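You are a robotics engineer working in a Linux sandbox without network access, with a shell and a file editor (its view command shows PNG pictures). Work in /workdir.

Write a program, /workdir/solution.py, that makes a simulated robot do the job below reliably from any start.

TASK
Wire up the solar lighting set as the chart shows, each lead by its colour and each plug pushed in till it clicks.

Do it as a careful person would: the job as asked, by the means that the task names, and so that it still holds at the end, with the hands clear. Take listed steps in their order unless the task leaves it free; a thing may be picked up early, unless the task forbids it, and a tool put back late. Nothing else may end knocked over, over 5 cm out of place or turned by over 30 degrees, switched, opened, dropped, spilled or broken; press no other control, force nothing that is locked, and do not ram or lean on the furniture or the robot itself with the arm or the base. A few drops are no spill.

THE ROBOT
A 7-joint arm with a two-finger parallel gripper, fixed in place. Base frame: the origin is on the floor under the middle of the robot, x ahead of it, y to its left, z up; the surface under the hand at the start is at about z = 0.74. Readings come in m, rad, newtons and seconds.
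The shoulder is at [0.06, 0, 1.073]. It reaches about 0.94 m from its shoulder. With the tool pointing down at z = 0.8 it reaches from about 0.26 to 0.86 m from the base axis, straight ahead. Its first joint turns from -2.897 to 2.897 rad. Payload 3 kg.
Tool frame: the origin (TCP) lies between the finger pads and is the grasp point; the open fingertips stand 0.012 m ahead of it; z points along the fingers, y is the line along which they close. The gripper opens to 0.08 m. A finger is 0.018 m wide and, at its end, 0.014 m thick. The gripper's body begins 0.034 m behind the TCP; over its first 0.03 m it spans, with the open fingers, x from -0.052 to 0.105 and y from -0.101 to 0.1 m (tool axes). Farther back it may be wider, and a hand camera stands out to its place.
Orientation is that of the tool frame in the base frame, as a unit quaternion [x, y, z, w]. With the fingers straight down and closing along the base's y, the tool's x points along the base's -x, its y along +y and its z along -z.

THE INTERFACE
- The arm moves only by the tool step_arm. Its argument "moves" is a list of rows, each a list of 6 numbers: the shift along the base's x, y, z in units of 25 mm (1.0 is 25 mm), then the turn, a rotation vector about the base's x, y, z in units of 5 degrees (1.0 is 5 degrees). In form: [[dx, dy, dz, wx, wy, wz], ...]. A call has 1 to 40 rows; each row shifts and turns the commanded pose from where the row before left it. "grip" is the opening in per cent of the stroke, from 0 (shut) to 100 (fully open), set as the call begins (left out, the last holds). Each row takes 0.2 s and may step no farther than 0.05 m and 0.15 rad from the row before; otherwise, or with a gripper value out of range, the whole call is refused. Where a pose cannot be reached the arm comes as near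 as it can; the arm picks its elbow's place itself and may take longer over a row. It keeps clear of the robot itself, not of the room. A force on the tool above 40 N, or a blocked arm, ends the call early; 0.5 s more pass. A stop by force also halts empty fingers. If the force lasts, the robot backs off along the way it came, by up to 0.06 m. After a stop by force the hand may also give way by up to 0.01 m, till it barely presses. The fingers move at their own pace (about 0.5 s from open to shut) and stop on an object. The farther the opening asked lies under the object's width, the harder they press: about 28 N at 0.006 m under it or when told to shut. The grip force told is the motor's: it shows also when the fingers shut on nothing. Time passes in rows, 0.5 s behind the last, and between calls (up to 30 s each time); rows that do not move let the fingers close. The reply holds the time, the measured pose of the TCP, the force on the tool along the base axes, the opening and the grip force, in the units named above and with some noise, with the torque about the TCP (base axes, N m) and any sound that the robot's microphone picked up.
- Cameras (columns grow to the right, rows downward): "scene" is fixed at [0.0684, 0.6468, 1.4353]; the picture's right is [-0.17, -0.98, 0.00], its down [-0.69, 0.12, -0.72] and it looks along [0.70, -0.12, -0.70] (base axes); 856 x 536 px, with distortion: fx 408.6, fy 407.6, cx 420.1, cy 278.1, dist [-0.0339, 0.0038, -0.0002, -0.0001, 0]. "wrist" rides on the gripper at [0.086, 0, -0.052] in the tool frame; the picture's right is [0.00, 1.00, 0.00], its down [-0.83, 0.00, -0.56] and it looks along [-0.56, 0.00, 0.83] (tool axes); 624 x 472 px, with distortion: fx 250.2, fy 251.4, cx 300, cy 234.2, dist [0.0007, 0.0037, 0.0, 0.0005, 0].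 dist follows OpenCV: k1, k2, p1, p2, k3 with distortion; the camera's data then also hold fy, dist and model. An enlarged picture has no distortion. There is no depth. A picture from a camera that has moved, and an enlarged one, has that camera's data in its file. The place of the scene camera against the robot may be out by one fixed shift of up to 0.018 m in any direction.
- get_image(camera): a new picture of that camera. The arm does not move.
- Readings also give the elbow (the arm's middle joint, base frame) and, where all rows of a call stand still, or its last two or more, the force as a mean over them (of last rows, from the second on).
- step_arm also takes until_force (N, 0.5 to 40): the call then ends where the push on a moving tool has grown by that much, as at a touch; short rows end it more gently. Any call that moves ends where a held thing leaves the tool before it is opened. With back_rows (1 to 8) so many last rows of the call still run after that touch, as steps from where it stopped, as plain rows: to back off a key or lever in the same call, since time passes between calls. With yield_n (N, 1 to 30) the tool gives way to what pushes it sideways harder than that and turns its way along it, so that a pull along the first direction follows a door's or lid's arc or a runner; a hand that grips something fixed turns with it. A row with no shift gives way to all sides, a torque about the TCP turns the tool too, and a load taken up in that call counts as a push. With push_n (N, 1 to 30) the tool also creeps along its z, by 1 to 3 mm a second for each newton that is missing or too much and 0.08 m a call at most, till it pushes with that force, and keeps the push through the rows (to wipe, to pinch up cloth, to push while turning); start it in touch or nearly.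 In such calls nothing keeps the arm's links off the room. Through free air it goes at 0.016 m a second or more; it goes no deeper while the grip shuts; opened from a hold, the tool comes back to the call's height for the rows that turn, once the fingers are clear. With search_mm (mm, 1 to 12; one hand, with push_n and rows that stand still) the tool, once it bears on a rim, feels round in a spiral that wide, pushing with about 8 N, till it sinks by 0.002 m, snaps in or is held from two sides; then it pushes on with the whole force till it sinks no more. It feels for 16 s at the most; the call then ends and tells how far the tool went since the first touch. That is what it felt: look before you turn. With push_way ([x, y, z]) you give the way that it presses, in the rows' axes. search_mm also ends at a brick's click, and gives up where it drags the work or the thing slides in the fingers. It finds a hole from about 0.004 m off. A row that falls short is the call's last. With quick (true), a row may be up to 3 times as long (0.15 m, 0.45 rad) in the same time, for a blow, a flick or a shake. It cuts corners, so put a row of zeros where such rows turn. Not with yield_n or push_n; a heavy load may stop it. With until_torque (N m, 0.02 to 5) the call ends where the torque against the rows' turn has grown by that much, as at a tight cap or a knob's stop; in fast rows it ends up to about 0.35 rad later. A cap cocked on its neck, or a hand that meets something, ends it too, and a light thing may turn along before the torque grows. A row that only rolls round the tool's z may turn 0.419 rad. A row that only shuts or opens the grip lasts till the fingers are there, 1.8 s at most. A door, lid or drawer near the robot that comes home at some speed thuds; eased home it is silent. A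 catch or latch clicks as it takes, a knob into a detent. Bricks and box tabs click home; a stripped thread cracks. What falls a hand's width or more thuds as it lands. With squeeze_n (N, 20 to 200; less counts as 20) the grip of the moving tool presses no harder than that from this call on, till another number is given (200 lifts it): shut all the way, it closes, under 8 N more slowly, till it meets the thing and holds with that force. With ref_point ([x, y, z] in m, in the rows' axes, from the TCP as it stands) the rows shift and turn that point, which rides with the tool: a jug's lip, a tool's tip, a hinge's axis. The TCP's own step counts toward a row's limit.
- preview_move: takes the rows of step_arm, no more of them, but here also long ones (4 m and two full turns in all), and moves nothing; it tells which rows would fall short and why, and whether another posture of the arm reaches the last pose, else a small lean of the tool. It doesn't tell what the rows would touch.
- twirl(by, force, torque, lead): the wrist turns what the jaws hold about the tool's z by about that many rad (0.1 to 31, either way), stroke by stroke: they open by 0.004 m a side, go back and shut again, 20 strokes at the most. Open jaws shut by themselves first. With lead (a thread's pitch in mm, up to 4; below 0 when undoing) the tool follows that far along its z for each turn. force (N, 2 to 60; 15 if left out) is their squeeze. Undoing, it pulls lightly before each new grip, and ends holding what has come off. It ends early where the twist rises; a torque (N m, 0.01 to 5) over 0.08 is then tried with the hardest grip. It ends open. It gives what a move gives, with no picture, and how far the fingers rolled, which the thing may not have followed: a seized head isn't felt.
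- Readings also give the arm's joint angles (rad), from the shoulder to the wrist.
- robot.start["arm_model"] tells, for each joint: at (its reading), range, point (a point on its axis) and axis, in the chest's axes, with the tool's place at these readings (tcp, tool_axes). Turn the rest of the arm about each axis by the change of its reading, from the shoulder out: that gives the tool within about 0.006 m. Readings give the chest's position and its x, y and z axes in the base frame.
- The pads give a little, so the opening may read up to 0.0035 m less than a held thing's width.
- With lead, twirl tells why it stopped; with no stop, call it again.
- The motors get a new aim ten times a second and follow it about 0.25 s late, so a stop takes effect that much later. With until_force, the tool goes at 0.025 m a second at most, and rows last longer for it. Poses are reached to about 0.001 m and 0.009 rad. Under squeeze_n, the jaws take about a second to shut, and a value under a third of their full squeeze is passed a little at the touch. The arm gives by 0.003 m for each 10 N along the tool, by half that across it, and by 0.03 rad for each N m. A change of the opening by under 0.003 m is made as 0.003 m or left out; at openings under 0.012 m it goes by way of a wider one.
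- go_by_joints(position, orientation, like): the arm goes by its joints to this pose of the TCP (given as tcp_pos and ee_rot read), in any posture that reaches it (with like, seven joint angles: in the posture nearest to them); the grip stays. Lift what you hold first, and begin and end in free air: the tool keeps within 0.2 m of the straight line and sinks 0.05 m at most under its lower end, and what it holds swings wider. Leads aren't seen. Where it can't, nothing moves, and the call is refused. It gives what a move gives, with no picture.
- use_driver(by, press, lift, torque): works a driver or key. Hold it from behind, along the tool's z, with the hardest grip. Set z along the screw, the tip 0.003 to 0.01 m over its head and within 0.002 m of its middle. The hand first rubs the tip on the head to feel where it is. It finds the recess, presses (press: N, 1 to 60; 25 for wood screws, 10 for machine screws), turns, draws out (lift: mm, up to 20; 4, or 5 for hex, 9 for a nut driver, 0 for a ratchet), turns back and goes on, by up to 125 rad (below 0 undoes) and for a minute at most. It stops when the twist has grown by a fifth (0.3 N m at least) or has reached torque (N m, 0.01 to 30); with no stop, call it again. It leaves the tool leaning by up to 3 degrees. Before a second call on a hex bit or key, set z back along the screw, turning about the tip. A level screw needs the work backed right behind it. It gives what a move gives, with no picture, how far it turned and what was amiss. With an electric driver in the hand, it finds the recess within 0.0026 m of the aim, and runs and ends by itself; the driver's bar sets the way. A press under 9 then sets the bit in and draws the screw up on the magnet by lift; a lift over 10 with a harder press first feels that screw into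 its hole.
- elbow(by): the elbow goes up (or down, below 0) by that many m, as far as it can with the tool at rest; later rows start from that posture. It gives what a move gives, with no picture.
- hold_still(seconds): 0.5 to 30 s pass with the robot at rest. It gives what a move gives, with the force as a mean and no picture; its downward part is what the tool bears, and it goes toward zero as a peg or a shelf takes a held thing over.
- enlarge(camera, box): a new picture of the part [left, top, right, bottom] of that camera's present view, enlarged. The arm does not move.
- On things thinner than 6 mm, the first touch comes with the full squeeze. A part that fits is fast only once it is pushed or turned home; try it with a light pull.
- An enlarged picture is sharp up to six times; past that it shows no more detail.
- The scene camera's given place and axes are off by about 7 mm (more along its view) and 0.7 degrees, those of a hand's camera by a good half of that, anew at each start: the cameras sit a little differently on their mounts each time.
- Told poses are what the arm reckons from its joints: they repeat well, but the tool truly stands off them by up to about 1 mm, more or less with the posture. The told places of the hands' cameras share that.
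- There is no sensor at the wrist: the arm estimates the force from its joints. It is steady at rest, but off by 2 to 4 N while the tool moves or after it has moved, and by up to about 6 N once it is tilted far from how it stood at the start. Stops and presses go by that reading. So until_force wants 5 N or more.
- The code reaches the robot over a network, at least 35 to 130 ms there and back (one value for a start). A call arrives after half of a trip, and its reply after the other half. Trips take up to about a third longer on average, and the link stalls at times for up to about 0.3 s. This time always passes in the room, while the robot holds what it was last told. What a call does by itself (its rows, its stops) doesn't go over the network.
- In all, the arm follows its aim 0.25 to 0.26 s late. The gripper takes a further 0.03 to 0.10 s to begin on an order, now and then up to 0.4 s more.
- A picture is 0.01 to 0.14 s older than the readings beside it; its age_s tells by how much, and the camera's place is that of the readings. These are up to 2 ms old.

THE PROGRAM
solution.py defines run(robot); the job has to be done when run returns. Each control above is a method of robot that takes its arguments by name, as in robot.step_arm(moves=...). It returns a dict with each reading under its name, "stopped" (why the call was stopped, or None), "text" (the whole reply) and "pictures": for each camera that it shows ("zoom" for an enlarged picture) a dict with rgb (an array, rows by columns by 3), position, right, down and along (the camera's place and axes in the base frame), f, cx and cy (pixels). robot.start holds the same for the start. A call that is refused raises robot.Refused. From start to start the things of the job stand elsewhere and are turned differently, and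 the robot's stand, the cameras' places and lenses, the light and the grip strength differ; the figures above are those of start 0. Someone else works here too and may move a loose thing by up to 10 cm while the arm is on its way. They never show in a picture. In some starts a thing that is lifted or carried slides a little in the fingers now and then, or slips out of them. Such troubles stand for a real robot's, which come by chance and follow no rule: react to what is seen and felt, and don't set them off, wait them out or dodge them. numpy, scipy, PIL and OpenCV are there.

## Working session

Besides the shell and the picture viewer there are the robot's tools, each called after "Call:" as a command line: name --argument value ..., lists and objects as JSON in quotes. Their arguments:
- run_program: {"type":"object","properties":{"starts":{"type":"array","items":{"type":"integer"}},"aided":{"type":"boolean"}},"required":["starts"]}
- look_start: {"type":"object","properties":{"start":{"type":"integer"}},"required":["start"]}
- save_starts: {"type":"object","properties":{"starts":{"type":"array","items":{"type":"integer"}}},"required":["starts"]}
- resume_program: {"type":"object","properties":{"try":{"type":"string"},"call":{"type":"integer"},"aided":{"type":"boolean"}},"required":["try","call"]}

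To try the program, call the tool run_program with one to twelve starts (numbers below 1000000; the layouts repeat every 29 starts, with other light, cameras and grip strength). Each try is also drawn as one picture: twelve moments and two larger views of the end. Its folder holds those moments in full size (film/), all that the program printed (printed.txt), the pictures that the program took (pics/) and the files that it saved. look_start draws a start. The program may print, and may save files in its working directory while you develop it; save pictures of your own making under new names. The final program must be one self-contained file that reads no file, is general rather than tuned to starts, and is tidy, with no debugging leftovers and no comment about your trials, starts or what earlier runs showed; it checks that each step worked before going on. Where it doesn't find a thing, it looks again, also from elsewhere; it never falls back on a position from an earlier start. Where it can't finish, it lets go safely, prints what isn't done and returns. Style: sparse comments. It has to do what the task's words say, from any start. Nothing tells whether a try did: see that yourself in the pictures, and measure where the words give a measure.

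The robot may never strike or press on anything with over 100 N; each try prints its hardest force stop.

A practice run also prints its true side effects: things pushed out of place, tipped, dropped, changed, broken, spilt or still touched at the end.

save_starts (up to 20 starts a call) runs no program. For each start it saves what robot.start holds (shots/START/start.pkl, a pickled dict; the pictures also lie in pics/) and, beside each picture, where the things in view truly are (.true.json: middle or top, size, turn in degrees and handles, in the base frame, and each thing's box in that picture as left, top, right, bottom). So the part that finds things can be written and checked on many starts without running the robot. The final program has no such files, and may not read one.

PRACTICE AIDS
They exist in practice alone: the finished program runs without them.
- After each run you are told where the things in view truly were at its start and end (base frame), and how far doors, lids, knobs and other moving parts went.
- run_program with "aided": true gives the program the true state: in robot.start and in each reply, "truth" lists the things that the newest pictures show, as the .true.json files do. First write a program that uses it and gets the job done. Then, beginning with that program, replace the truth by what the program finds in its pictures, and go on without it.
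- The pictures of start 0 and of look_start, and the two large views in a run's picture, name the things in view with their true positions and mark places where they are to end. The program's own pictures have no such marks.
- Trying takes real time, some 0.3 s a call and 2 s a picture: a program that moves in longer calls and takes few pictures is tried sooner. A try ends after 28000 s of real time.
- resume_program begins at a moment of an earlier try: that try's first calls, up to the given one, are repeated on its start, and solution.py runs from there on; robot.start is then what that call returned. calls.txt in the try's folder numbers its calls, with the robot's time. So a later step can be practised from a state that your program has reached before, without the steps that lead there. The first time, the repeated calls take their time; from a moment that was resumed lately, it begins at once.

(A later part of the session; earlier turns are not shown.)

```bash
cd /workdir && cat src/e_room.py
```

```text
# The grasp leans so that the hand clears the devices ahead and its camera clears the table behind.
GRASP_TILT = np.radians(31.5)
GRASP_BACK = 0.024
GRASP_RISE = 0.0093
PLUG_OPENING = 0.021
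CABLE_OPENING = 0.016

# Low and high corners, in the tool frame, of the fingers, the palm, the box ahead of it and the camera.
HAND = np.array([[[-0.009, -0.026, -0.034], [0.009, 0.026, 0.012]],
                 [[-0.032, -0.103, -0.160], [0.032, 0.103, -0.034]],
                 [[-0.053, -0.050, -0.160], [0.000, 0.050, -0.044]],
                 [[0.000, -0.050, -0.110], [0.105, 0.050, -0.050]]])


def lowest(tilt):
    """The height of the TCP with the fingertips just off the table."""
    return TABLE + 0.0009 + 0.012 * np.cos(tilt) + 0.009 * abs(np.sin(tilt))


def cable_beads(cable):
    return np.c_[cable, np.full(len(cable), CABLE_RADIUS)]


def finger_room(grasp, beads, opening):
    """How far the open fingers stay from the beads when they come straight down to the grasp."""
    yaw, tilt = grasp[3], max(grasp[4], 1e-3)
    offsets, radius = beads[:, :3] - grasp[:3], beads[:, 3]
    top = beads[:, 2] + radius - TABLE
    ahead = offsets @ heading(yaw) - 0.012 * np.sin(tilt) + 0.009 * np.cos(tilt)
    outside = np.max([np.abs(offsets @ heading(yaw + np.pi / 2)) - opening / 2 - 0.014,
                      ahead - np.minimum(top / np.tan(tilt), 0.018 * np.cos(tilt)),
                      -ahead - top * np.tan(tilt)], axis=0)
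    return (outside - radius).min(initial=1.0)


def box_room(goal, points, boxes):
    local = ((points - goal[:3]) @ tool_axes(*goal[3:]))[:, None]
    return np.maximum(boxes[:, 0] - local, local - boxes[:, 1]).max(2).min(initial=1.0)


def nearness(shapes, points, far, close):
    """For each shape, from 0 where it stays far from all the points to 1 where it comes close to one."""
    distances = cKDTree(points[:, :2]).query(shapes[..., :2], distance_upper_bound=far)[0]
    return ramp(distances.min(-1), far, close)


class Room:
    """Where the leads lie and how much room they and the devices leave to the hand."""

    def __init__(self, board, wires, seated, plugs):
        self.board, self.wires, self.seated, self.plugs = board, wires, seated, plugs
        profile = ([(0.0, height) for height in np.arange(0.0, 0.115, 0.01)]
                   + [(-back, 0.11 + back) for back in np.arange(0.015, 0.15, 0.015)])
        self.solid = np.array([board.at(gap, side, height) for gap, height in profile
                               for side in np.arange(-board.length / 2, board.length / 2, 0.01)]
                              + [board.sockets[socket] - gap * board.ahead + rise * UP for socket in seated
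                                 for gap in (0.01, 0.02, 0.03, 0.04) for rise in (0.007, -0.005, -0.017, -0.029)])

    def hand_room(self, goal):
        return box_room(goal, self.solid, HAND)

    def kept_off(self, goal):
        while self.hand_room(goal) < 0.008:
            goal = shifted(goal, -0.005 * self.board.ahead)
        return goal

    def way_out(self, start):
        """From open fingers at a plug or a cable up into free air."""
        board = self.board
        backward = board.gap(start[:3]) < 0.04
        clear = shifted(start, -0.04 * tool_axes(*start[3:])[:, 2] if backward else 0.04 * UP)
        above = self.kept_off(shifted(clear, 0.06 * UP - 0.03 * backward * board.ahead))
        return [clear, above, np.r_[board.at(0.22, np.clip(board.side(start[:3]), -0.3, 0.3), 0.27), start[3:]]]

    def other_leads(self, plug):
        return [other for other in self.plugs[::2] if other not in (plug, plug.mate)]

    def beads(self, plug, skipped):
        """All plugs and cables but a stretch of this plug's cable."""
        cables = [other.cable for other in self.other_leads(plug)] + [np.delete(plug.cable, skipped, axis=0)]
        return np.vstack([other.beads() for other in self.plugs if other is not plug] + list(map(cable_beads, cables)))

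    def grasp(self, plug):
        tilt = min(GRASP_TILT + plug.pitch, np.radians(33))
        place = plug.at(GRASP_BACK) + GRASP_RISE * np.cross(plug.axis, plug.left)
        place[2] = max(place[2], lowest(tilt))
        return pose(place, self.board.yaw + wrap(plug.yaw - self.board.yaw), tilt)

    def leeway(self, plug):
        """The room to spare when the plug is taken as it lies."""
        grasp, beads = self.grasp(plug), self.beads(plug, slice(0, 25))
        tops = beads[:, :3] + np.outer(beads[:, 3], UP)
        tall = tops[(tops[:, 2] > TABLE + 0.012) & (beads[:, 3] > CABLE_RADIUS)]
        return min(finger_room(grasp, beads, PLUG_OPENING), self.hand_room(grasp) - 0.004,
                   box_room(grasp, tall, HAND[3:] * [1, 0.6, 1]))

    def cable_grasp(self, plug, step):
        """The upright grasp on the cable, heading for the plug, and the room to spare there."""
        yaw = np.arctan2(*(plug.cable[step - 3] - plug.cable[step + 3])[1::-1])
        grasp = pose(np.r_[plug.cable[step, :2], lowest(0.0)], yaw, 0.0)
        beads = self.beads(plug, slice(max(step - 12, 0), step + 12))
        raised = plug.cable[step, 2] > TABLE + 0.012
        return grasp, min(finger_room(grasp, beads, CABLE_OPENING), self.hand_room(grasp) - 0.004) - raised

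    def wire(self, plug):
        """The chart's pair of sockets for this plug's lead, from left to right."""
        wires = [wire[1:] for wire in self.wires if wire[0] == plug.colour]
        taken = [wire for wire in wires if {plug.socket, plug.mate.socket} & set(wire)]
        if taken:
            return taken[0]
        spare = [wire for wire in wires if not set(wire) & set(self.seated)]
        middles = [self.board.side(lead.middle()) for lead in self.plugs[::2]
                   if lead.colour == plug.colour and lead.loose_ends() == 2]
        middle = self.board.side(plug.middle())
        if len(middles) == len(spare):
            return sorted(spare)[sum(other > middle for other in middles)]
        return min(spare, key=lambda wire: abs(self.sides(wire).mean() - middle), default=None)

    def sides(self, wire):
        return self.board.side(self.board.sockets[list(wire)])

    def socket(self, plug):
        wire = self.wire(plug)
        if plug.mate.socket is not None:
            return sum(wire) - plug.mate.socket
        return wire[0] if self.board.side(plug.front) > self.board.side(plug.mate.front) else wire[1]

    def loop(self, plug):
        """Where this plug's cable will run once the lead is wired."""
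        first, second = self.board.sockets[list(self.wire(plug))] - PLUG_LENGTH * self.board.ahead
        angles = np.linspace(0, np.pi, int(CABLE_LENGTH / CABLE_STEP))
        depth = 0.155 - 0.17 * np.linalg.norm(first - second)
        across = np.sign(np.cos(angles)) * np.abs(np.cos(angles)) ** 0.6
        loop = ((first + second) / 2 + np.outer(across, (first - second) / 2)
                - np.outer(depth * np.sin(angles), self.board.ahead))
        loop[:, 2] = cable_heights(len(loop), True, True)
        return loop


class Planner:
    """Ranks what could be done next; tried lists the places where the hand has been at work in vain."""
    GRIP_ZONE = np.array([0.008, 0.020, 0.032])

    def __init__(self, room, plan, tried):
        self.room, self.board, self.plan = room, room.board, plan
        self.tried = np.reshape(tried, (-1, 3))
        self.open = [lead for lead in room.plugs[::2] if lead.loose_ends() and room.wire(lead)]

    def failures(self, places):
        return (np.linalg.norm((places[..., None, :] - self.tried)[..., :2], axis=-1) < 0.01).sum(-1)

    def others(self, plug):
        return [lead for lead in self.open if lead not in (plug, plug.mate)]

    def can_take(self, plug):
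        return (plug.doubt < Plan.NO_LINK and self.failures(plug.front) < 2
                and abs(wrap(plug.yaw - self.board.yaw)) < 2.2 and self.room.leeway(plug) > 0.0)

    def buried(self, plug):
        return sum(self.plan.lies_under(plug, other) for other in self.others(plug))

    def covers(self, plug):
        """How many leads would be caught under this one once it is wired."""
        loop = cable_beads(self.room.loop(plug))
        return sum(any(finger_room(self.room.grasp(end), loop, PLUG_OPENING) < 0.002
                       or nearness(end.cable[:40], loop, 0.005, 0.004) > 0
                       for end in (other, other.mate) if end.socket is None) for other in self.others(plug))

    def remote(self, plug, middles):
        """How far beyond a short carry to its sockets a lead lies that has its plugs about these points."""
        left, right = self.room.sides(self.room.wire(plug))
        aside = np.abs(self.board.side(middles) - (left + right) / 2) - (left - right) / 2
        return np.maximum(np.maximum(aside - 0.07, self.board.gap(middles) - 0.2), 0.0)

    def ready(self, plug):
        ends = [end for end in (plug, plug.mate) if end.socket is None]
        in_place = len(ends) == 1 or (self.remote(plug, plug.middle()) == 0
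                                      and all(abs(wrap(end.yaw - self.board.yaw)) < 1.1 for end in ends))
        return in_place and all(map(self.can_take, ends)) and not self.buried(plug) and not self.covers(plug)

    def clutter(self, plug, grips, shapes):
        """For ways that a lead could lie: how much it is mixed up with others now, and with their loops later."""
        now, later = np.zeros(len(shapes)), np.zeros(len(shapes))
        for other in self.room.other_leads(plug):
            spine = other.spine()[::3]
            now += 2.0 * nearness(grips, spine, 0.035, 0.026)
            now += (1.0 if other in self.open else 0.1) * nearness(shapes, spine, 0.02, 0.008)
            if other in self.open:
                zones = np.vstack([end.at(self.GRIP_ZONE) for end in (other, other.mate)])
                now += 2.0 * nearness(shapes, zones, 0.035, 0.026)
                loop = self.room.loop(other)
                later += nearness(grips, loop, 0.038, 0.028) + nearness(shapes, loop, 0.016, 0.008)
        return now, later

    def untidiness(self, plug, grips, shapes, ready=None):
        now, later = self.clutter(plug, grips, shapes)
        middles = grips.mean(1) + self.GRIP_ZONE[1] * self.board.ahead
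        remote = self.remote(plug, middles)
        if ready is None:
            ready = (remote == 0) & (now < 0.3) & (not self.covers(plug))
        way = np.linalg.norm(middles - self.board.at(0.1, self.room.sides(self.room.wire(plug)).mean()), axis=1)
        return now + way + np.where(ready, 0.0, 1.0 + later + 0.6 * (remote > 0))

    def spots(self, reach):
        """Points on the table and headings for a grasp that ends that far behind the plugs' fronts."""
        gaps, sides, turns = (values.ravel() for values in np.meshgrid(
            np.arange(0.085, 0.3, 0.015), np.arange(-0.46, 0.47, 0.015), [0.0, -0.5, 0.5]))
        ways = np.c_[np.cos(self.board.yaw + turns), np.sin(self.board.yaw + turns), np.zeros(len(turns))]
        fronts = self.board.middle - np.outer(gaps, self.board.ahead) + np.outer(sides, self.board.left)
        places = fronts - reach * ways
        usable = (self.plan.on_table(places) & self.plan.on_table(fronts) & (np.linalg.norm(places[:, :2], axis=1) > 0.33)
                  & (np.linalg.norm(fronts[:, :2], axis=1) < 0.8))
        return places[usable], ways[usable], turns[usable]

    def laying(self, grasp, way, place, new_way, reach, height):
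        """Paths that lift the cable off what lies toward way and lay it at place, with that part toward new_way."""
        turn = wrap(np.arctan2(new_way[1], new_way[0]) - np.arctan2(way[1], way[0]))
        end = np.r_[place[:2], grasp[2] + 0.004, grasp[3] + turn, 0.0, 0.0]
        rise = min(reach, height)

        def arc(foot, toward, overshoot):
            swing = [(rise * (1 - np.cos(angle)), rise * np.sin(angle)) for angle in (0.4, 0.8, 1.2)]
            return [self.room.kept_off(shifted(foot, forward * toward + up * UP))
                    for forward, up in swing + [(rise + overshoot, height)]]

        path = np.array([grasp] + arc(grasp, way, -0.02) + arc(end, new_way, 0.015)[::-1] + [end])
        mean = path[[0, -1], 3].mean() - self.board.yaw
        offsets = sorted(np.pi * np.arange(-3, 4), key=lambda offset: abs(mean + offset))[:2]
        return [list(path + offset * np.eye(6)[3]) for offset in offsets]

    def best_step(self, plug, steps, penalty):
        """The best of these places along the cable for a grasp, or None."""
        options = []
        for step in steps:
            grasp, room = self.room.cable_grasp(plug, step)
            if room > 0.0005:
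                options.append((penalty(step) + ramp(room, 0.008, 0.0) + self.failures(grasp[:3]), step, grasp))
        return min(options, key=lambda option: option[0], default=None)

    def relaying(self, plug):
        """(rank, paths) for lifting a loose lead by its bend and laying it in a better place."""
        count = len(plug.cable)
        found = self.best_step(plug, range(count // 2 - 20, count // 2 + 21, 2), lambda step: abs(step - count // 2) / 12)
        if found is None:
            return []
        trouble, step, grasp = found
        legs = np.array([step, count - step]) / count * CABLE_LENGTH + PLUG_LENGTH - 0.022
        along = heading(grasp[3])
        way = np.cross(UP, along) * np.sign((plug.spine().mean(0) - grasp[:3]) @ np.cross(UP, along))
        hands = np.sign(along @ np.cross(UP, way)) * np.array([1.0, -1.0])
        places, ways, turns = self.spots(legs.max())

        def laid(outline):
            forward, across = np.transpose(outline)[..., None]
            return places[:, None] + forward * ways[:, None] + across * np.cross(UP, ways)[:, None]

        grips = laid([(leg - back, 0.028 * hand) for leg, hand in zip(legs, hands) for back in self.GRIP_ZONE])
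        shapes = laid([(0.0, 0.0)] + [(forward, hand * min(0.033, 0.015 + forward))
                                      for leg, hand in zip(legs, hands) for forward in np.linspace(0.004, leg, 15)])
        costs = self.untidiness(plug, grips, shapes) + 0.3 * np.abs(turns) + 0.5 * self.failures(places)
        present = self.untidiness(plug, np.vstack([end.at(self.GRIP_ZONE) for end in (plug, plug.mate)])[None],
                                  plug.spine()[None, ::4], self.ready(plug))[0]
        gain = present - costs.min(initial=present)
        rank = (3.0 - 0.1 * gain if gain > 0.45 else 7.5) + 0.4 * trouble + 2.5 * self.buried(plug)
        return [(rank, [path for spot in self.apart(places, costs)
                        for path in self.laying(grasp, way, places[spot], ways[spot], legs.max(), legs.max() + 0.055)])]

    def freeing(self, plug):
        """(rank, paths) for taking the cable behind a plug and laying that end where it can be taken."""
        found = self.best_step(plug, range(5, 60, 2), lambda step: step / 12)
        if found is None:
            return []
        trouble, step, grasp = found
        reach = step * CABLE_STEP + PLUG_LENGTH
        places, ways, turns = self.spots(reach)
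        grips, shapes = (places[:, None] + forward[:, None] * ways[:, None]
                         for forward in (reach - self.GRIP_ZONE, np.linspace(-0.03, reach, 12)))
        goal = self.board.at(0.09, self.board.side(self.board.sockets[self.room.socket(plug)]))
        costs = (self.clutter(plug, grips, shapes)[0] + 2.0 * nearness(grips, plug.mate.at(np.arange(0, 0.1, 0.01)), 0.04, 0.026)
                 + 3 * np.linalg.norm(places + reach * ways - goal, axis=1) + 0.3 * np.abs(turns) + self.failures(places))
        paths = [path for spot in self.apart(places, costs)
                 for path in self.laying(grasp, heading(grasp[3]), places[spot], ways[spot], 0.03, 0.07)]
        if plug.mate.socket is not None:
            slack = CABLE_LENGTH - step * CABLE_STEP - 0.02
            paths = [path for path in paths if np.linalg.norm(np.array(path)[4:, :3] - plug.cable[-1], axis=1).max() < slack]
        return [((1.5 if plug.mate.socket is not None else 6.5) + 0.3 * trouble + 2.5 * self.buried(plug), paths)]

    @staticmethod
    def apart(places, costs):
        """The three cheapest spots that lie apart from each other."""
        chosen = []
        for spot in np.argsort(costs):
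            if len(chosen) < 3 and all(np.linalg.norm(places[spot] - places[other]) > 0.03 for other in chosen):
                chosen.append(spot)
        return chosen

    def plugging(self, plug):
        """The rank of putting this plug in next."""
        room, board = self.room, self.board
        rank = 0.3 * ramp(room.leeway(plug), 0.005, 0.0) + 0.6 * self.failures(plug.front)
        if plug.mate.socket is None:
            own, other = room.sides([room.socket(plug), room.socket(plug.mate)])
            passing = max(0.0, 0.05 - (own - board.side(plug.mate.front)) * np.sign(own - other))
            rank += 1.0 + np.linalg.norm(board.at(0, own) - plug.front) + 3 * passing
        if not self.ready(plug):
            rank += 3.5 + self.covers(plug) + self.buried(plug) + 0.5 * (plug.mate.socket is None and not self.can_take(plug.mate))
        return rank

    def choices(self):
        """Plugs to put in and lists of paths for moving a cable, best first."""
        ends = [end for lead in self.open for end in (lead, lead.mate) if end.socket is None]
        ranked = [(self.plugging(end), end) for end in ends if self.can_take(end)]
        ranked += [choice for end in ends if not self.can_take(end) for choice in self.freeing(end)]
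        ranked += [choice for lead in self.open if lead.loose_ends() == 2 for choice in self.relaying(lead)]
        return [choice for _, choice in sorted(ranked, key=lambda choice: choice[0]) if choice]
```

```bash
cd /workdir && cat src/f_job.py
```

```text
class Hold:
    """How a plug sits in the fingers."""

    def __init__(self, plug, grasp):
        self.front = tool_axes(*grasp[3:]).T @ (plug.front - grasp[:3]) * [1, 0, 1]
        self.tilt = max(grasp[4] - plug.pitch, np.radians(30))

    def before(self, board, socket, gap):
        """The pose that has the plug in line with the socket, its body that far from the face."""
        place = board.sockets[socket] - gap * board.ahead
        return pose(place - tool_axes(board.yaw, self.tilt) @ self.front, board.yaw, self.tilt)


class Job:
    CARRY_HEIGHT = TABLE + 0.075

    def __init__(self, robot):
        self.arm = Arm(robot)
        self.camera = Camera(self.arm)
        self.board, self.wires, self.room = None, None, None
        self.seated, self.suspect, self.felt, self.tried = {}, set(), [], []

    def station(self, gap=0.30, side=0.0):
        tilt = np.radians(-12)
        return pose(self.board.at(gap, side, 0.45) - tool_axes(self.board.yaw, tilt) @ CAMERA_AT, self.board.yaw, tilt)

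    def go_to_station(self, goal, elbow=1):
        if not self.arm.near(goal) and not self.arm.hindrance(goal):
            self.arm.move(goal, grip=100)
        return self.arm.swing(goal, elbow)

    def reachable(self, paths):
        """The first of the paths that the arm can follow, if need be from another posture."""
        for elbow in (None, 1, -1, 0):
            if elbow is None or self.go_to_station(self.station(), elbow):
                too_far = True
                for path in paths:
                    hindrance = self.arm.hindrance(*path)
                    if not hindrance:
                        return path
                    too_far &= "stretched" in hindrance
                if too_far:
                    break
        return None

    def look_from(self, goal, points):
        """A picture of the points from that pose, or from as near to it as the arm comes."""
        if not self.arm.move(goal) and "stretched" not in self.arm.reply["text"] and self.reachable([[goal]]):
            self.arm.move(goal)
        return self.camera.look(points)

    def find_board(self):
        for yaw in (0.0, 0.6, -0.6, 1.2, -1.2):
            self.arm.move(pose(0.42 * heading(yaw) + 1.15 * UP, yaw, 0.1), grip=100)
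            for _ in range(4):
                view = self.camera.look()
                earlier, self.board = self.board, spot_board(view)
                if self.board is None:
                    break
                if earlier and np.linalg.norm(earlier.middle - self.board.middle) < 0.03:
                    self.camera.cloth = cloth_colour(view.rgb)
                    return
                self.go_to_station(self.station())
        raise GiveUp("the board with the devices was not found")

    def read_wires(self):
        board = self.board
        for distance, turn, elevation, half in ((0.42, 0.0, 0.21, 0.26), (0.38, 0.0, 0.35, 0.24),
                                                (0.42, 0.15, 0.3, 0.3), (0.42, -0.15, 0.3, 0.3)):
            goal = camera_pose(board.at(-0.21, 0, 0.21), distance, board.yaw + turn, elevation)
            corners = [board.at(-0.21, side, height) for side in (-half, half) for height in (0.06, 0.27)]
            self.wires = read_chart(self.look_from(goal, corners))
            if self.wires:
                return
        raise GiveUp("the chart could not be read")

    def locate_sockets(self):
        board, sightings = self.board, []
        for stops in (np.linspace(0.365, -0.365, 5), np.linspace(-0.42, 0.42, 6), np.linspace(0.4, -0.4, 7)):
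            for number, share in enumerate(stops):
                target, sign = board.at(0, share * board.length, SOCKET_HEIGHT), (-1) ** number
                for distance, turn, elevation, roll in ((0.21, 0.3, 0.4, 0.35), (0.26, -0.3, 0.8, -0.35))[::sign]:
                    goal = camera_pose(target, distance, board.yaw + sign * turn, elevation, roll)
                    view = self.look_from(goal, [target - 0.11 * board.left, target + 0.11 * board.left])
                    sightings += [(view, point) for point in spot_sockets(view, board)]
            fit = fit_sockets(sightings, board, self.camera.mount)
            if fit:
                self.board, self.camera.mount = fit
                return
        raise GiveUp("the ten sockets were not found")

    def home(self, socket):
        return Plug(self.seated[socket], self.board.sockets[socket], self.board.yaw, socket=socket)

    def survey(self):
        """Makes out all leads, looking from elsewhere if one is unclear, and notes plugs that may have come out."""
        board, best, shown = self.board, None, set()
        for gap, side in ((0.30, 0.0), (0.30, 0.15), (0.30, -0.15), (0.36, 0.0)):
            if not self.go_to_station(self.station(gap, side)):
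                continue
            if self.arm.width < 0.07:
                self.arm.grip(0.08)
            plan = Plan([self.camera.look([board.at(near, edge) for near in (-0.04, gap + 0.16)
                                           for edge in (-0.02 * sign, 0.56 * sign)]) for sign in (-1, 1)],
                        board, self.camera.cloth)
            shown |= {socket for socket in self.seated if plan.shows(self.home(socket))}
            plugs = []
            for colour in COLOURS:
                plugs += plan.leads(colour, [wire[1:] for wire in self.wires if wire[0] == colour],
                                    [self.home(socket) for socket in self.seated if self.seated[socket] == colour])
            merit = sum(1.0 if plug.doubt < Plan.NO_LINK else 0.5 for plug in plugs)
            if best is None or merit > best[0]:
                best = merit, plugs, plan
            if merit == SOCKETS:
                break
        if best is None:
            raise GiveUp("the arm could not get to where it sees the table")
        if "pop" in self.arm.sounds:
            self.suspect, self.felt, self.arm.sounds = set(self.seated), [], ""
        self.suspect |= {socket for socket in self.seated if socket not in shown and self.felt.count(socket) < 2}
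        self.room = Room(board, self.wires, self.seated, best[1])
        return Planner(self.room, best[2], self.tried)

    def inspect(self, plug):
        """The plug's exact pose from two close views; None if it isn't where it was seen."""
        middle, views = plug.at(PLUG_BODY / 2), []
        above = np.sin(1.08) * UP - np.cos(1.08) * self.board.ahead
        for swing in (0.32, -0.32):
            way = Rotation.from_rotvec(swing * plug.axis).apply(above)
            turn = np.clip(wrap(np.arctan2(-way[1], -way[0]) - self.board.yaw), -0.7, 0.7)
            goal = self.room.kept_off(camera_pose(middle, 0.24, self.board.yaw + turn, np.arcsin(way[2])))
            views.append(self.look_from(goal, plug.patch([-0.02, 0.06], [-0.04, 0.04])))
        fitted, quality = fit_plug(plug, views, self.camera.cloth, [0.004, 0.004, 0.003, 0.15, 0.1])
        above_table = fitted.at(PLUG_BODY / 2)[2] - TABLE - PLUG_RADIUS - PLUG_BODY / 2 * abs(np.sin(fitted.pitch))
        if above_table < 0.003:
            fitted.front[2] -= above_table
        return fitted if quality > 0.55 else None

    def close_on(self, grasp, opening):
        """Comes down to the grasp and shuts the fingers; False if the way was blocked."""
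        arm = self.arm
        if not arm.move(shifted(grasp, 0.13 * UP), shifted(grasp, 0.04 * UP), grip=opening / 0.0008):
            return False
        arm.step(*[shifted(grasp, height * UP) for height in (0.006, 0.004, 0.0025, 0.001, 0.0)], speed=0.008, until_force=12)
        if not arm.near(grasp, 0.003, 0.05):
            return False
        arm.grip(0.0)
        return True

    def holds_plug(self):
        return 0.0095 < self.arm.width < 0.0135

    def let_go(self, opening):
        self.arm.grip(opening)
        self.arm.move(*self.room.way_out(self.arm.aim))

    def carry_path(self, grasp, hold, socket):
        start, end = grasp.copy(), hold.before(self.board, socket, 0.045)
        start[2] = end[2] = self.CARRY_HEIGHT
        return ([self.room.kept_off(start + share * (end - start)) for share in np.linspace(0, 1, 7)]
                + [hold.before(self.board, socket, 0.022)])

    def push(self, goal):
        """Pushes the held plug toward the pose, then takes the force off; True if it clicked."""
        arm, clicks = self.arm, self.arm.sounds.count("snap")
        arm.step(goal, speed=0.003, until_force=22)
        arm.step(shifted(arm.aim, (arm.tcp - arm.aim[:3]) @ self.board.ahead * self.board.ahead))
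        return arm.sounds.count("snap") > clicks

    def insert(self, hold, socket):
        """Tries the socket's middle first, then feels round it."""
        for side, rise in ((0, 0), (0, 0.0025), (0, -0.0025), (0.002, 0), (-0.002, 0), (0, 0.005)):
            before, home = (shifted(hold.before(self.board, socket, gap), side * self.board.left + rise * UP)
                            for gap in (0.014, -0.007))
            if not (self.holds_plug() and self.arm.move(before, speed=0.005)):
                break
            if self.push(home):
                return True
            self.arm.step(before, speed=0.005)
        return False

    def put_down(self):
        arm = self.arm
        spot = self.room.kept_off(shifted(arm.aim, -max(0.0, 0.09 - self.board.gap(arm.tcp)) * self.board.ahead))
        low = np.r_[spot[:2], lowest(spot[4]) + 0.006, spot[3:]]
        arm.step(spot, self.room.kept_off(low), speed=0.015, until_force=12)

    def plug_in(self, plug):
        """False if the arm can't get at the plug."""
        arm, room, socket = self.arm, self.room, self.room.socket(plug)
        self.tried.append(plug.front)
        seen = self.inspect(plug)
        if seen is None:
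            return True
        grasp = room.grasp(seen)
        hold = Hold(seen, grasp)
        home = hold.before(self.board, socket, -0.004)
        if not self.reachable([[shifted(grasp, 0.13 * UP), grasp, *self.carry_path(grasp, hold, socket), home, *room.way_out(home)]]):
            self.tried.append(plug.front)
            return False
        if self.close_on(grasp, PLUG_OPENING) and self.holds_plug():
            hold = Hold(seen, arm.now)
            if arm.move(*self.carry_path(grasp, hold, socket), speed=0.02) and self.insert(hold, socket):
                self.seated[socket] = plug.colour
                self.tried.pop()
            elif self.holds_plug():
                self.put_down()
        self.let_go(PLUG_OPENING + 0.004)
        return True

    def press_home(self, socket):
        """Feels whether a plug is still in its socket, and pushes it in again."""
        arm, plug = self.arm, self.home(socket)
        grasp = self.room.grasp(plug)
        clear, above, _ = self.room.way_out(grasp)
        self.felt.append(socket)
        if not self.reachable([[shifted(above, 0.06 * UP), above, clear, grasp, *self.room.way_out(grasp)]]):
            return
        if arm.move(shifted(above, 0.06 * UP), above, clear, grip=(PLUG_OPENING + 0.004) / 0.0008):
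            if arm.step(grasp, speed=0.008, until_force=12):
                arm.grip(0.0)
                if self.holds_plug():
                    self.push(shifted(grasp, 0.012 * self.board.ahead))
                else:
                    del self.seated[socket]
        self.let_go(PLUG_OPENING + 0.004)

    def move_cable(self, paths):
        """Takes a cable at the start of one of the paths and lays it down at its end; False if none is in reach."""
        arm = self.arm
        path = self.reachable([[shifted(path[0], 0.13 * UP), *path, *self.room.way_out(path[-1])] for path in paths])
        if path is None:
            return False
        grasp, *rest = path[1:-3]
        self.tried += [grasp[:3], rest[-1][:3]]
        if self.close_on(grasp, CABLE_OPENING) and 0.0012 < arm.width < 0.0055:
            top = len(rest) // 2
            if not arm.step(*rest[:top], speed=0.02, until_force=10):
                arm.step(shifted(grasp, 0.008 * UP), speed=0.02)
            elif arm.width > 0.0012:
                arm.step(*rest[top:], speed=0.02)
        self.let_go(CABLE_OPENING)
        return True

    def wire_up(self):
        for _ in range(50):
            planner = self.survey()
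            if self.suspect:
                while self.suspect:
                    self.press_home(self.suspect.pop())
            elif len(self.seated) == SOCKETS:
                return
            elif not any(self.plug_in(choice) if isinstance(choice, Plug) else self.move_cable(choice)
                         for choice in planner.choices()):
                raise GiveUp("no remaining plug could be found and taken")
        raise GiveUp("too many attempts failed")

    def unfinished(self):
        if not self.wires:
            return "no lead is plugged in"
        return "; ".join(f"the {colour} lead from socket {first + 1} to socket {second + 1} is not fully plugged in"
                         for colour, first, second in self.wires if not {first, second} <= set(self.seated) - self.suspect)


def run(robot):
    job = Job(robot)
    try:
        job.find_board()
        job.read_wires()
        job.locate_sockets()
        job.wire_up()
    except (GiveUp, robot.Refused) as reason:
        if job.room and job.arm.tcp[2] < TABLE + 0.2:
            if job.arm.width < 0.0135:
                job.put_down()
            job.let_go(PLUG_OPENING + 0.004)
        print(f"Not done, as {reason}: {job.unfinished()}.")
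    else:
        print("All five leads are wired as the chart shows.")
```

```bash
cd /workdir && cat src/d_leads.py
```

```text
def ramp(values, low, high):
    return np.clip((values - low) / (high - low), 0.0, 1.0)


def tint_of(view, cloth):
    """The picture's colours over the cloth's, with uneven light evened out."""
    tint = (view.rgb / cloth).astype(np.float32)
    weight = is_cloth(cv2.blur(tint, (3, 3))).astype(np.float32)
    light = (cv2.blur(tint[..., 1] * weight, (91, 91)) + 0.01) / (cv2.blur(weight, (91, 91)) + 0.01)
    return tint / light[..., None]


def colour_shares(tint):
    """How well each pixel matches each lead colour, from 0 to 1."""
    red, green, blue = np.moveaxis(tint, -1, 0)
    warmth, blueness = red / np.maximum(green, 0.05), blue / np.maximum(green, 0.05)
    return {
        "yellow": ramp(blueness, 0.82, 0.66) * ramp(warmth, 1.1, 1.25) * ramp(warmth, 2.3, 2.0) * ramp(red, 0.8, 1.2),
        "red": ramp(warmth, 1.6, 2.3) * ramp(blueness, 0.65, 0.85) * ramp(red, 0.5, 0.8),
        "white": ramp(blueness, 0.96, 1.06) * ramp(warmth, 1.08, 1.18) * ramp(warmth, 1.9, 1.6) * ramp(green, 1.0, 1.4),
    }


class Plug:
    """front is the middle of the body's front face; socket is set while the plug is seated."""

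    def __init__(self, colour, front, yaw, pitch=0.0, socket=None):
        self.colour, self.front, self.yaw, self.pitch, self.socket = colour, front, yaw, pitch, socket
        self.axis = np.cos(pitch) * heading(yaw) + np.sin(pitch) * UP
        self.left = heading(yaw + np.pi / 2)
        self.mate, self.cable, self.doubt = None, None, 0.0

    def at(self, back, side=0.0):
        return self.front - np.multiply.outer(back, self.axis) + np.multiply.outer(side, self.left)

    def patch(self, backs, sides):
        return self.at(*np.meshgrid(backs, sides)).reshape(-1, 3)

    def beads(self):
        """The plug as rows of (x, y, z, radius)."""
        backs = np.array([-0.007, -0.002, 0.005, 0.011, 0.017, 0.023, 0.031, 0.036])
        return np.c_[self.at(backs), np.where((backs > 0) & (backs < PLUG_BODY), PLUG_RADIUS, 0.0035)]

    def middle(self):
        return (self.front + self.mate.front) / 2

    def loose_ends(self):
        return (self.socket is None) + (self.mate.socket is None)

    def spine(self):
        """Points along the whole lead, a millimetre apart."""
        line = np.vstack([self.front, self.cable, self.mate.front])
        lengths = np.r_[0, np.cumsum(np.linalg.norm(np.diff(line, axis=0), axis=1))]
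        return np.transpose([np.interp(np.arange(0, lengths[-1], 0.001), lengths, values) for values in line.T])


def cable_heights(count, first_seated, last_seated):
    """A cable slopes down from a seated plug until it lies on the table."""
    slope = SOCKET_HEIGHT - 0.255 * CABLE_STEP * np.arange(count)
    return TABLE + np.maximum(np.maximum(slope * first_seated, slope[::-1] * last_seated), CABLE_RADIUS)


class Plan:
    """The table before the board as seen from above, with a layer for each lead colour."""
    PIXEL = 0.001
    NO_LINK = 30.0

    def __init__(self, views, board, cloth):
        self.eye = views[0].place
        self.origin = board.at(-0.04, -0.66, PLUG_RADIUS)
        self.frame = np.array([-board.ahead, board.left])
        points = grid(self.origin, board.left, -board.ahead, np.arange(1320) * self.PIXEL, np.arange(640) * self.PIXEL)
        self.layers = {colour: np.zeros(points.shape[:2], np.float32) for colour in COLOURS}
        bare = np.zeros(points.shape[:2], np.float32)
        for view in views:
            tint = tint_of(view, cloth)
            bare = np.maximum(bare, view.sample(points, is_cloth(cv2.blur(tint, (3, 3)))))
            for colour, share in colour_shares(tint).items():
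                self.layers[colour] = np.maximum(self.layers[colour], view.sample(points, share))
        self.filled = np.minimum(sum(self.layers.values()), 1.0)
        self.table = cv2.erode(cv2.morphologyEx(bare, cv2.MORPH_CLOSE, np.ones((41, 41))), np.ones((41, 41)))
        self.unseen = ~np.any([view.sees(points) for view in views], axis=0)
        self.before_board = board.gap(points) > 0.008

    def along_rays(self, points, heights):
        rays = points - self.eye
        return self.eye + rays * ((heights - self.eye[2]) / rays[..., 2])[..., None]

    def flatten(self, points):
        """Where points above or below the plan's level appear on it."""
        return self.along_rays(points, self.origin[2])

    def read(self, layer, points):
        cells = (points - self.origin) @ self.frame.T / self.PIXEL
        return ndimage.map_coordinates(layer, np.moveaxis(cells, -1, 0), order=1)

    def on_table(self, points):
        return self.read(self.table, points) > 0.5

    def shows(self, plug):
        body = plug.patch(np.arange(0.014, 0.034, 0.002), [-0.003, 0.0, 0.003])
        return self.read(self.layers[plug.colour], self.flatten(body)).mean() > 0.45

    def lies_under(self, plug, other):
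        """Whether the other lead's colour shows where the two leads cross."""
        spine = self.flatten(plug.spine())
        shared = spine[cKDTree(self.flatten(other.spine())).query(spine)[0] < 0.0017]
        return (self.read(self.layers[other.colour], shared) - self.read(self.layers[plug.colour], shared)).sum() > 0.4

    def plugs(self, colour, count):
        """The likeliest loose plugs: a wide body with a boot behind it and nothing ahead of it."""
        own = self.layers[colour]
        seen = 0.45 * own + 0.55 * self.filled
        wide = cv2.distanceTransform(((seen > 0.3) & self.before_board).astype(np.uint8), cv2.DIST_L2, 3) > 4
        cells = np.argwhere(wide & (cv2.blur(own, (15, 15)) > 0.25))
        middles = self.origin + cells[cells.sum(1) % 2 == 0] @ self.frame * self.PIXEL
        if not len(middles):
            return []
        yaws = np.arange(-np.pi, np.pi, 0.09)
        scores = []
        for yaw in yaws:
            model = Plug(colour, PLUG_BODY / 2 * heading(yaw), yaw)
            parts = ((1.0, seen, model.patch(np.linspace(0.001, 0.026, 8), [-0.0052, -0.002, 0.002, 0.0052])),
                     (0.3, seen, model.patch(np.linspace(0.031, 0.042, 4), [-0.0015, 0.0015])),
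                     (-0.3, own, model.patch([-0.004, -0.006], [-0.004, 0.0, 0.004])),
                     (-0.2, own, model.patch([0.033, 0.037], [-0.0065, 0.0065])),
                     (-0.3, own, model.patch(np.linspace(0.002, 0.026, 4), [-0.0095, 0.0095])))
            scores.append(sum(weight * self.read(layer, middles[:, None] + part).mean(1)
                              for weight, layer, part in parts))
        scores = np.array(scores)
        found = []
        while len(found) < count and scores.max() > 0.75:
            turn, cell = np.unravel_index(scores.argmax(), scores.shape)
            plug = Plug(colour, middles[cell] + PLUG_BODY / 2 * heading(yaws[turn]), yaws[turn])
            plug.doubt = 20 * (1.3 - scores.max())
            found.append(plug)
            offsets = middles - middles[cell]
            scores[:, (np.abs(offsets @ plug.axis) < 0.026) & (np.abs(offsets @ plug.left) < 0.009)] = 0
        return found

    def tail(self, plug):
        end, before = self.flatten(plug.at(np.array([PLUG_LENGTH, PLUG_BODY])))
        return end, np.arctan2(*(end - before)[1::-1])

    def trace(self, plug, others):
        """Follows the cable from a plug by a beam search.

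        Gives (cost, path) for ending at each of the others and, last, for ending wherever it leads.
        """
        turns = np.linspace(-0.24, 0.24, 9)
        match = cv2.GaussianBlur(0.3 * self.layers[plug.colour] + 0.7 * self.filled, (0, 0), 1.2)
        match[self.unseen] = 0.6
        place, yaw = self.tail(plug)
        paths = (place + np.multiply.outer(np.linspace(-0.003, 0.003, 5), plug.left))[:, None]
        yaws, costs = np.full(5, yaw), np.zeros(5)
        goals = [self.tail(other) for other in others]
        best = [(np.inf, None)] * (len(others) + 1)
        for count in range(1, int(1.15 * CABLE_LENGTH / CABLE_STEP)):
            yaws = (yaws[:, None] + turns).ravel()
            parents = np.arange(len(yaws)) // len(turns)
            places = paths[parents, -1] + CABLE_STEP * np.c_[np.cos(yaws), np.sin(yaws), np.zeros(len(yaws))]
            costs = (costs[:, None] + 6.0 * turns ** 2).ravel() + 0.8 - self.read(match, places)
            order = np.argsort(costs)
            cells = np.round(np.c_[places[order, :2] / 0.002, yaws[order] / 0.15]) @ [1e7, 1e3, 1]
            keep = order[np.sort(np.unique(cells, return_index=True)[1])[:200]]
            yaws, costs = yaws[keep], costs[keep]
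            paths = np.concatenate([paths[parents[keep]], places[keep, None]], axis=1)
            for number, (goal, goal_yaw) in enumerate(goals):
                total = (costs + np.linalg.norm(paths[:, -1] - goal, axis=1) / 0.002
                         + 6.0 * wrap(yaws - goal_yaw + np.pi) ** 2 + ((count * CABLE_STEP - CABLE_LENGTH) / 0.025) ** 2)
                if total.min() < best[number][0]:
                    best[number] = total.min(), paths[total.argmin()]
            if count == int(CABLE_LENGTH / CABLE_STEP):
                best[-1] = costs[0] + 22.0, paths[0]
        return best

    def leads(self, colour, wires, seated):
        """The plugs of one colour, each with its mate and cable; fewer if a lead can't be made out."""
        ends = seated + self.plugs(colour, 2 * len(wires) - len(seated) + 1)
        links = {}
        for first, plug in enumerate(ends):
            *closed, (cost, path) = self.trace(plug, ends[first + 1:])
            links[first, -1 - first] = cost + plug.doubt, path
            for second, (cost, path) in enumerate(closed, first + 1):
                sockets = plug.socket, ends[second].socket
                if sockets[1] is None or tuple(sorted(sockets)) in wires:
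                    links[first, second] = cost + plug.doubt + ends[second].doubt, path
        good = [pair for pair in links if links[pair][0] < self.NO_LINK]
        choices = [pairs for count in range(len(wires) + 1) for pairs in itertools.combinations(good, count)
                   if len(set(np.ravel(pairs))) == 2 * count]
        chosen = min(choices, key=lambda pairs: sum(links[pair][0] - self.NO_LINK - 10 * (pair[0] < len(seated))
                                                    - 10 * (0 <= pair[1] < len(seated)) for pair in pairs))
        plugs = []
        for first, second in chosen:
            plug, path = ends[first], links[first, second][1]
            if second >= 0:
                mate = ends[second]
            else:
                yaw = np.arctan2(*(path[-1] - path[-5])[1::-1])
                mate = Plug(colour, path[-1] + PLUG_LENGTH * heading(yaw), yaw)
                mate.doubt = self.NO_LINK
            plug.mate, mate.mate = mate, plug
            plug.cable = self.along_rays(path, cable_heights(len(path), plug.socket is not None, mate.socket is not None))
            mate.cable = plug.cable[::-1]
            plugs += [plug, mate]
        return plugs


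def body_points(plug, places, radius):
    """places are rows of (back, left, up), the last two in radii."""
    return plug.at(places[:, 0], radius * places[:, 1]) + radius * places[:, 2:] * np.cross(plug.axis, plug.left)


def outline(plug, view):
    """Places on the outline of the plug's body as the view shows it, and its normals in the picture."""
    angles = np.linspace(0, 2 * np.pi, 36, endpoint=False)
    rims = np.array([(back, np.cos(angle), np.sin(angle)) for back in (0.0, PLUG_BODY) for angle in angles])
    pixels = view.project(body_points(plug, rims, PLUG_RADIUS))
    scale = view.focal[0] / np.linalg.norm(plug.front - view.place)
    hull = cv2.convexHull(pixels.astype(np.float32), returnPoints=False).ravel()
    places, normals = [], []
    for first, second in zip(hull, np.roll(hull, -1)):
        run = pixels[second] - pixels[first]
        normal = np.array([run[1], -run[0]]) / np.linalg.norm(run)
        count = max(1, int(np.linalg.norm(run) / scale / 0.001))
        for share in (np.arange(count) + 0.5) / count:
            places.append(rims[first] + share * (rims[second] - rims[first]))
            normals.append(normal * np.sign(normal @ (pixels[first] - pixels.mean(0))))
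    places, normals = np.array(places), np.array(normals)
    points = body_points(plug, places, PLUG_RADIUS)
    boot = view.project(plug.at(PLUG_BODY + np.linspace(0.0, 0.015, 8)))
    keep = view.sees(points) & (np.linalg.norm(view.project(points)[:, None] - boot, axis=2).min(1) > 0.005 * scale)
    return places[keep], normals[keep], scale


def fit_plug(plug, views, cloth, spread):
    """Fits the plug's outline to the views; spread is the doubt (back, left, up, yaw, pitch) beforehand.

    Gives the fitted plug and the share of its outline that lies on an edge of its colour.
    """
    shares = [cv2.GaussianBlur(colour_shares(tint_of(view, cloth))[plug.colour], (0, 0), 1.0) for view in views]

    def varied(values):
        middle = plug.at(PLUG_BODY / 2 + values[0], values[1]) + values[2] * UP
        moved = Plug(plug.colour, middle, plug.yaw + values[3], plug.pitch + values[4], plug.socket)
        moved.front = moved.at(-PLUG_BODY / 2)
        return moved

    def misses(values, edges):
        return np.concatenate([((view.project(body_points(varied(values), places, PLUG_RADIUS + values[5])) - found)
                                * normals).sum(1) / scale for view, places, normals, found, scale in edges])

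    values, doubt = np.zeros(6), np.r_[spread, 0.0002]
    for reach in (0.005, 0.003, 0.0015, 0.001):
        edges, total = [], 0
        for view, share in zip(views, shares):
            places, normals, scale = outline(varied(values), view)
            steps = np.arange(-reach * scale, reach * scale, 0.25)
            lines = (view.project(body_points(varied(values), places, PLUG_RADIUS))[:, None]
                     + steps[:, None] * normals[:, None])
            profile = ndimage.map_coordinates(share, np.moveaxis(lines, -1, 0)[::-1], order=1, mode="nearest")
            fall = -ndimage.gaussian_filter1d(profile, 4.0, axis=1, order=1)
            best = (fall * (1 - 0.3 * (steps / steps[0]) ** 2)).argmax(1)
            clear = fall.max(1) > 0.02
            edges.append((view, places[clear], normals[clear], lines[np.arange(len(best)), best][clear], scale))
            total += len(places)
        if sum(len(edge[1]) for edge in edges) < 12:
            return plug, 0.0
        values = least_squares(lambda values: np.r_[misses(values, edges) / (0.2 * reach), 0.7 * values / doubt],
                               values, loss="soft_l1", x_scale=doubt).x
    return varied(values), (np.abs(misses(values, edges)) < 0.0005).sum() / total
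```

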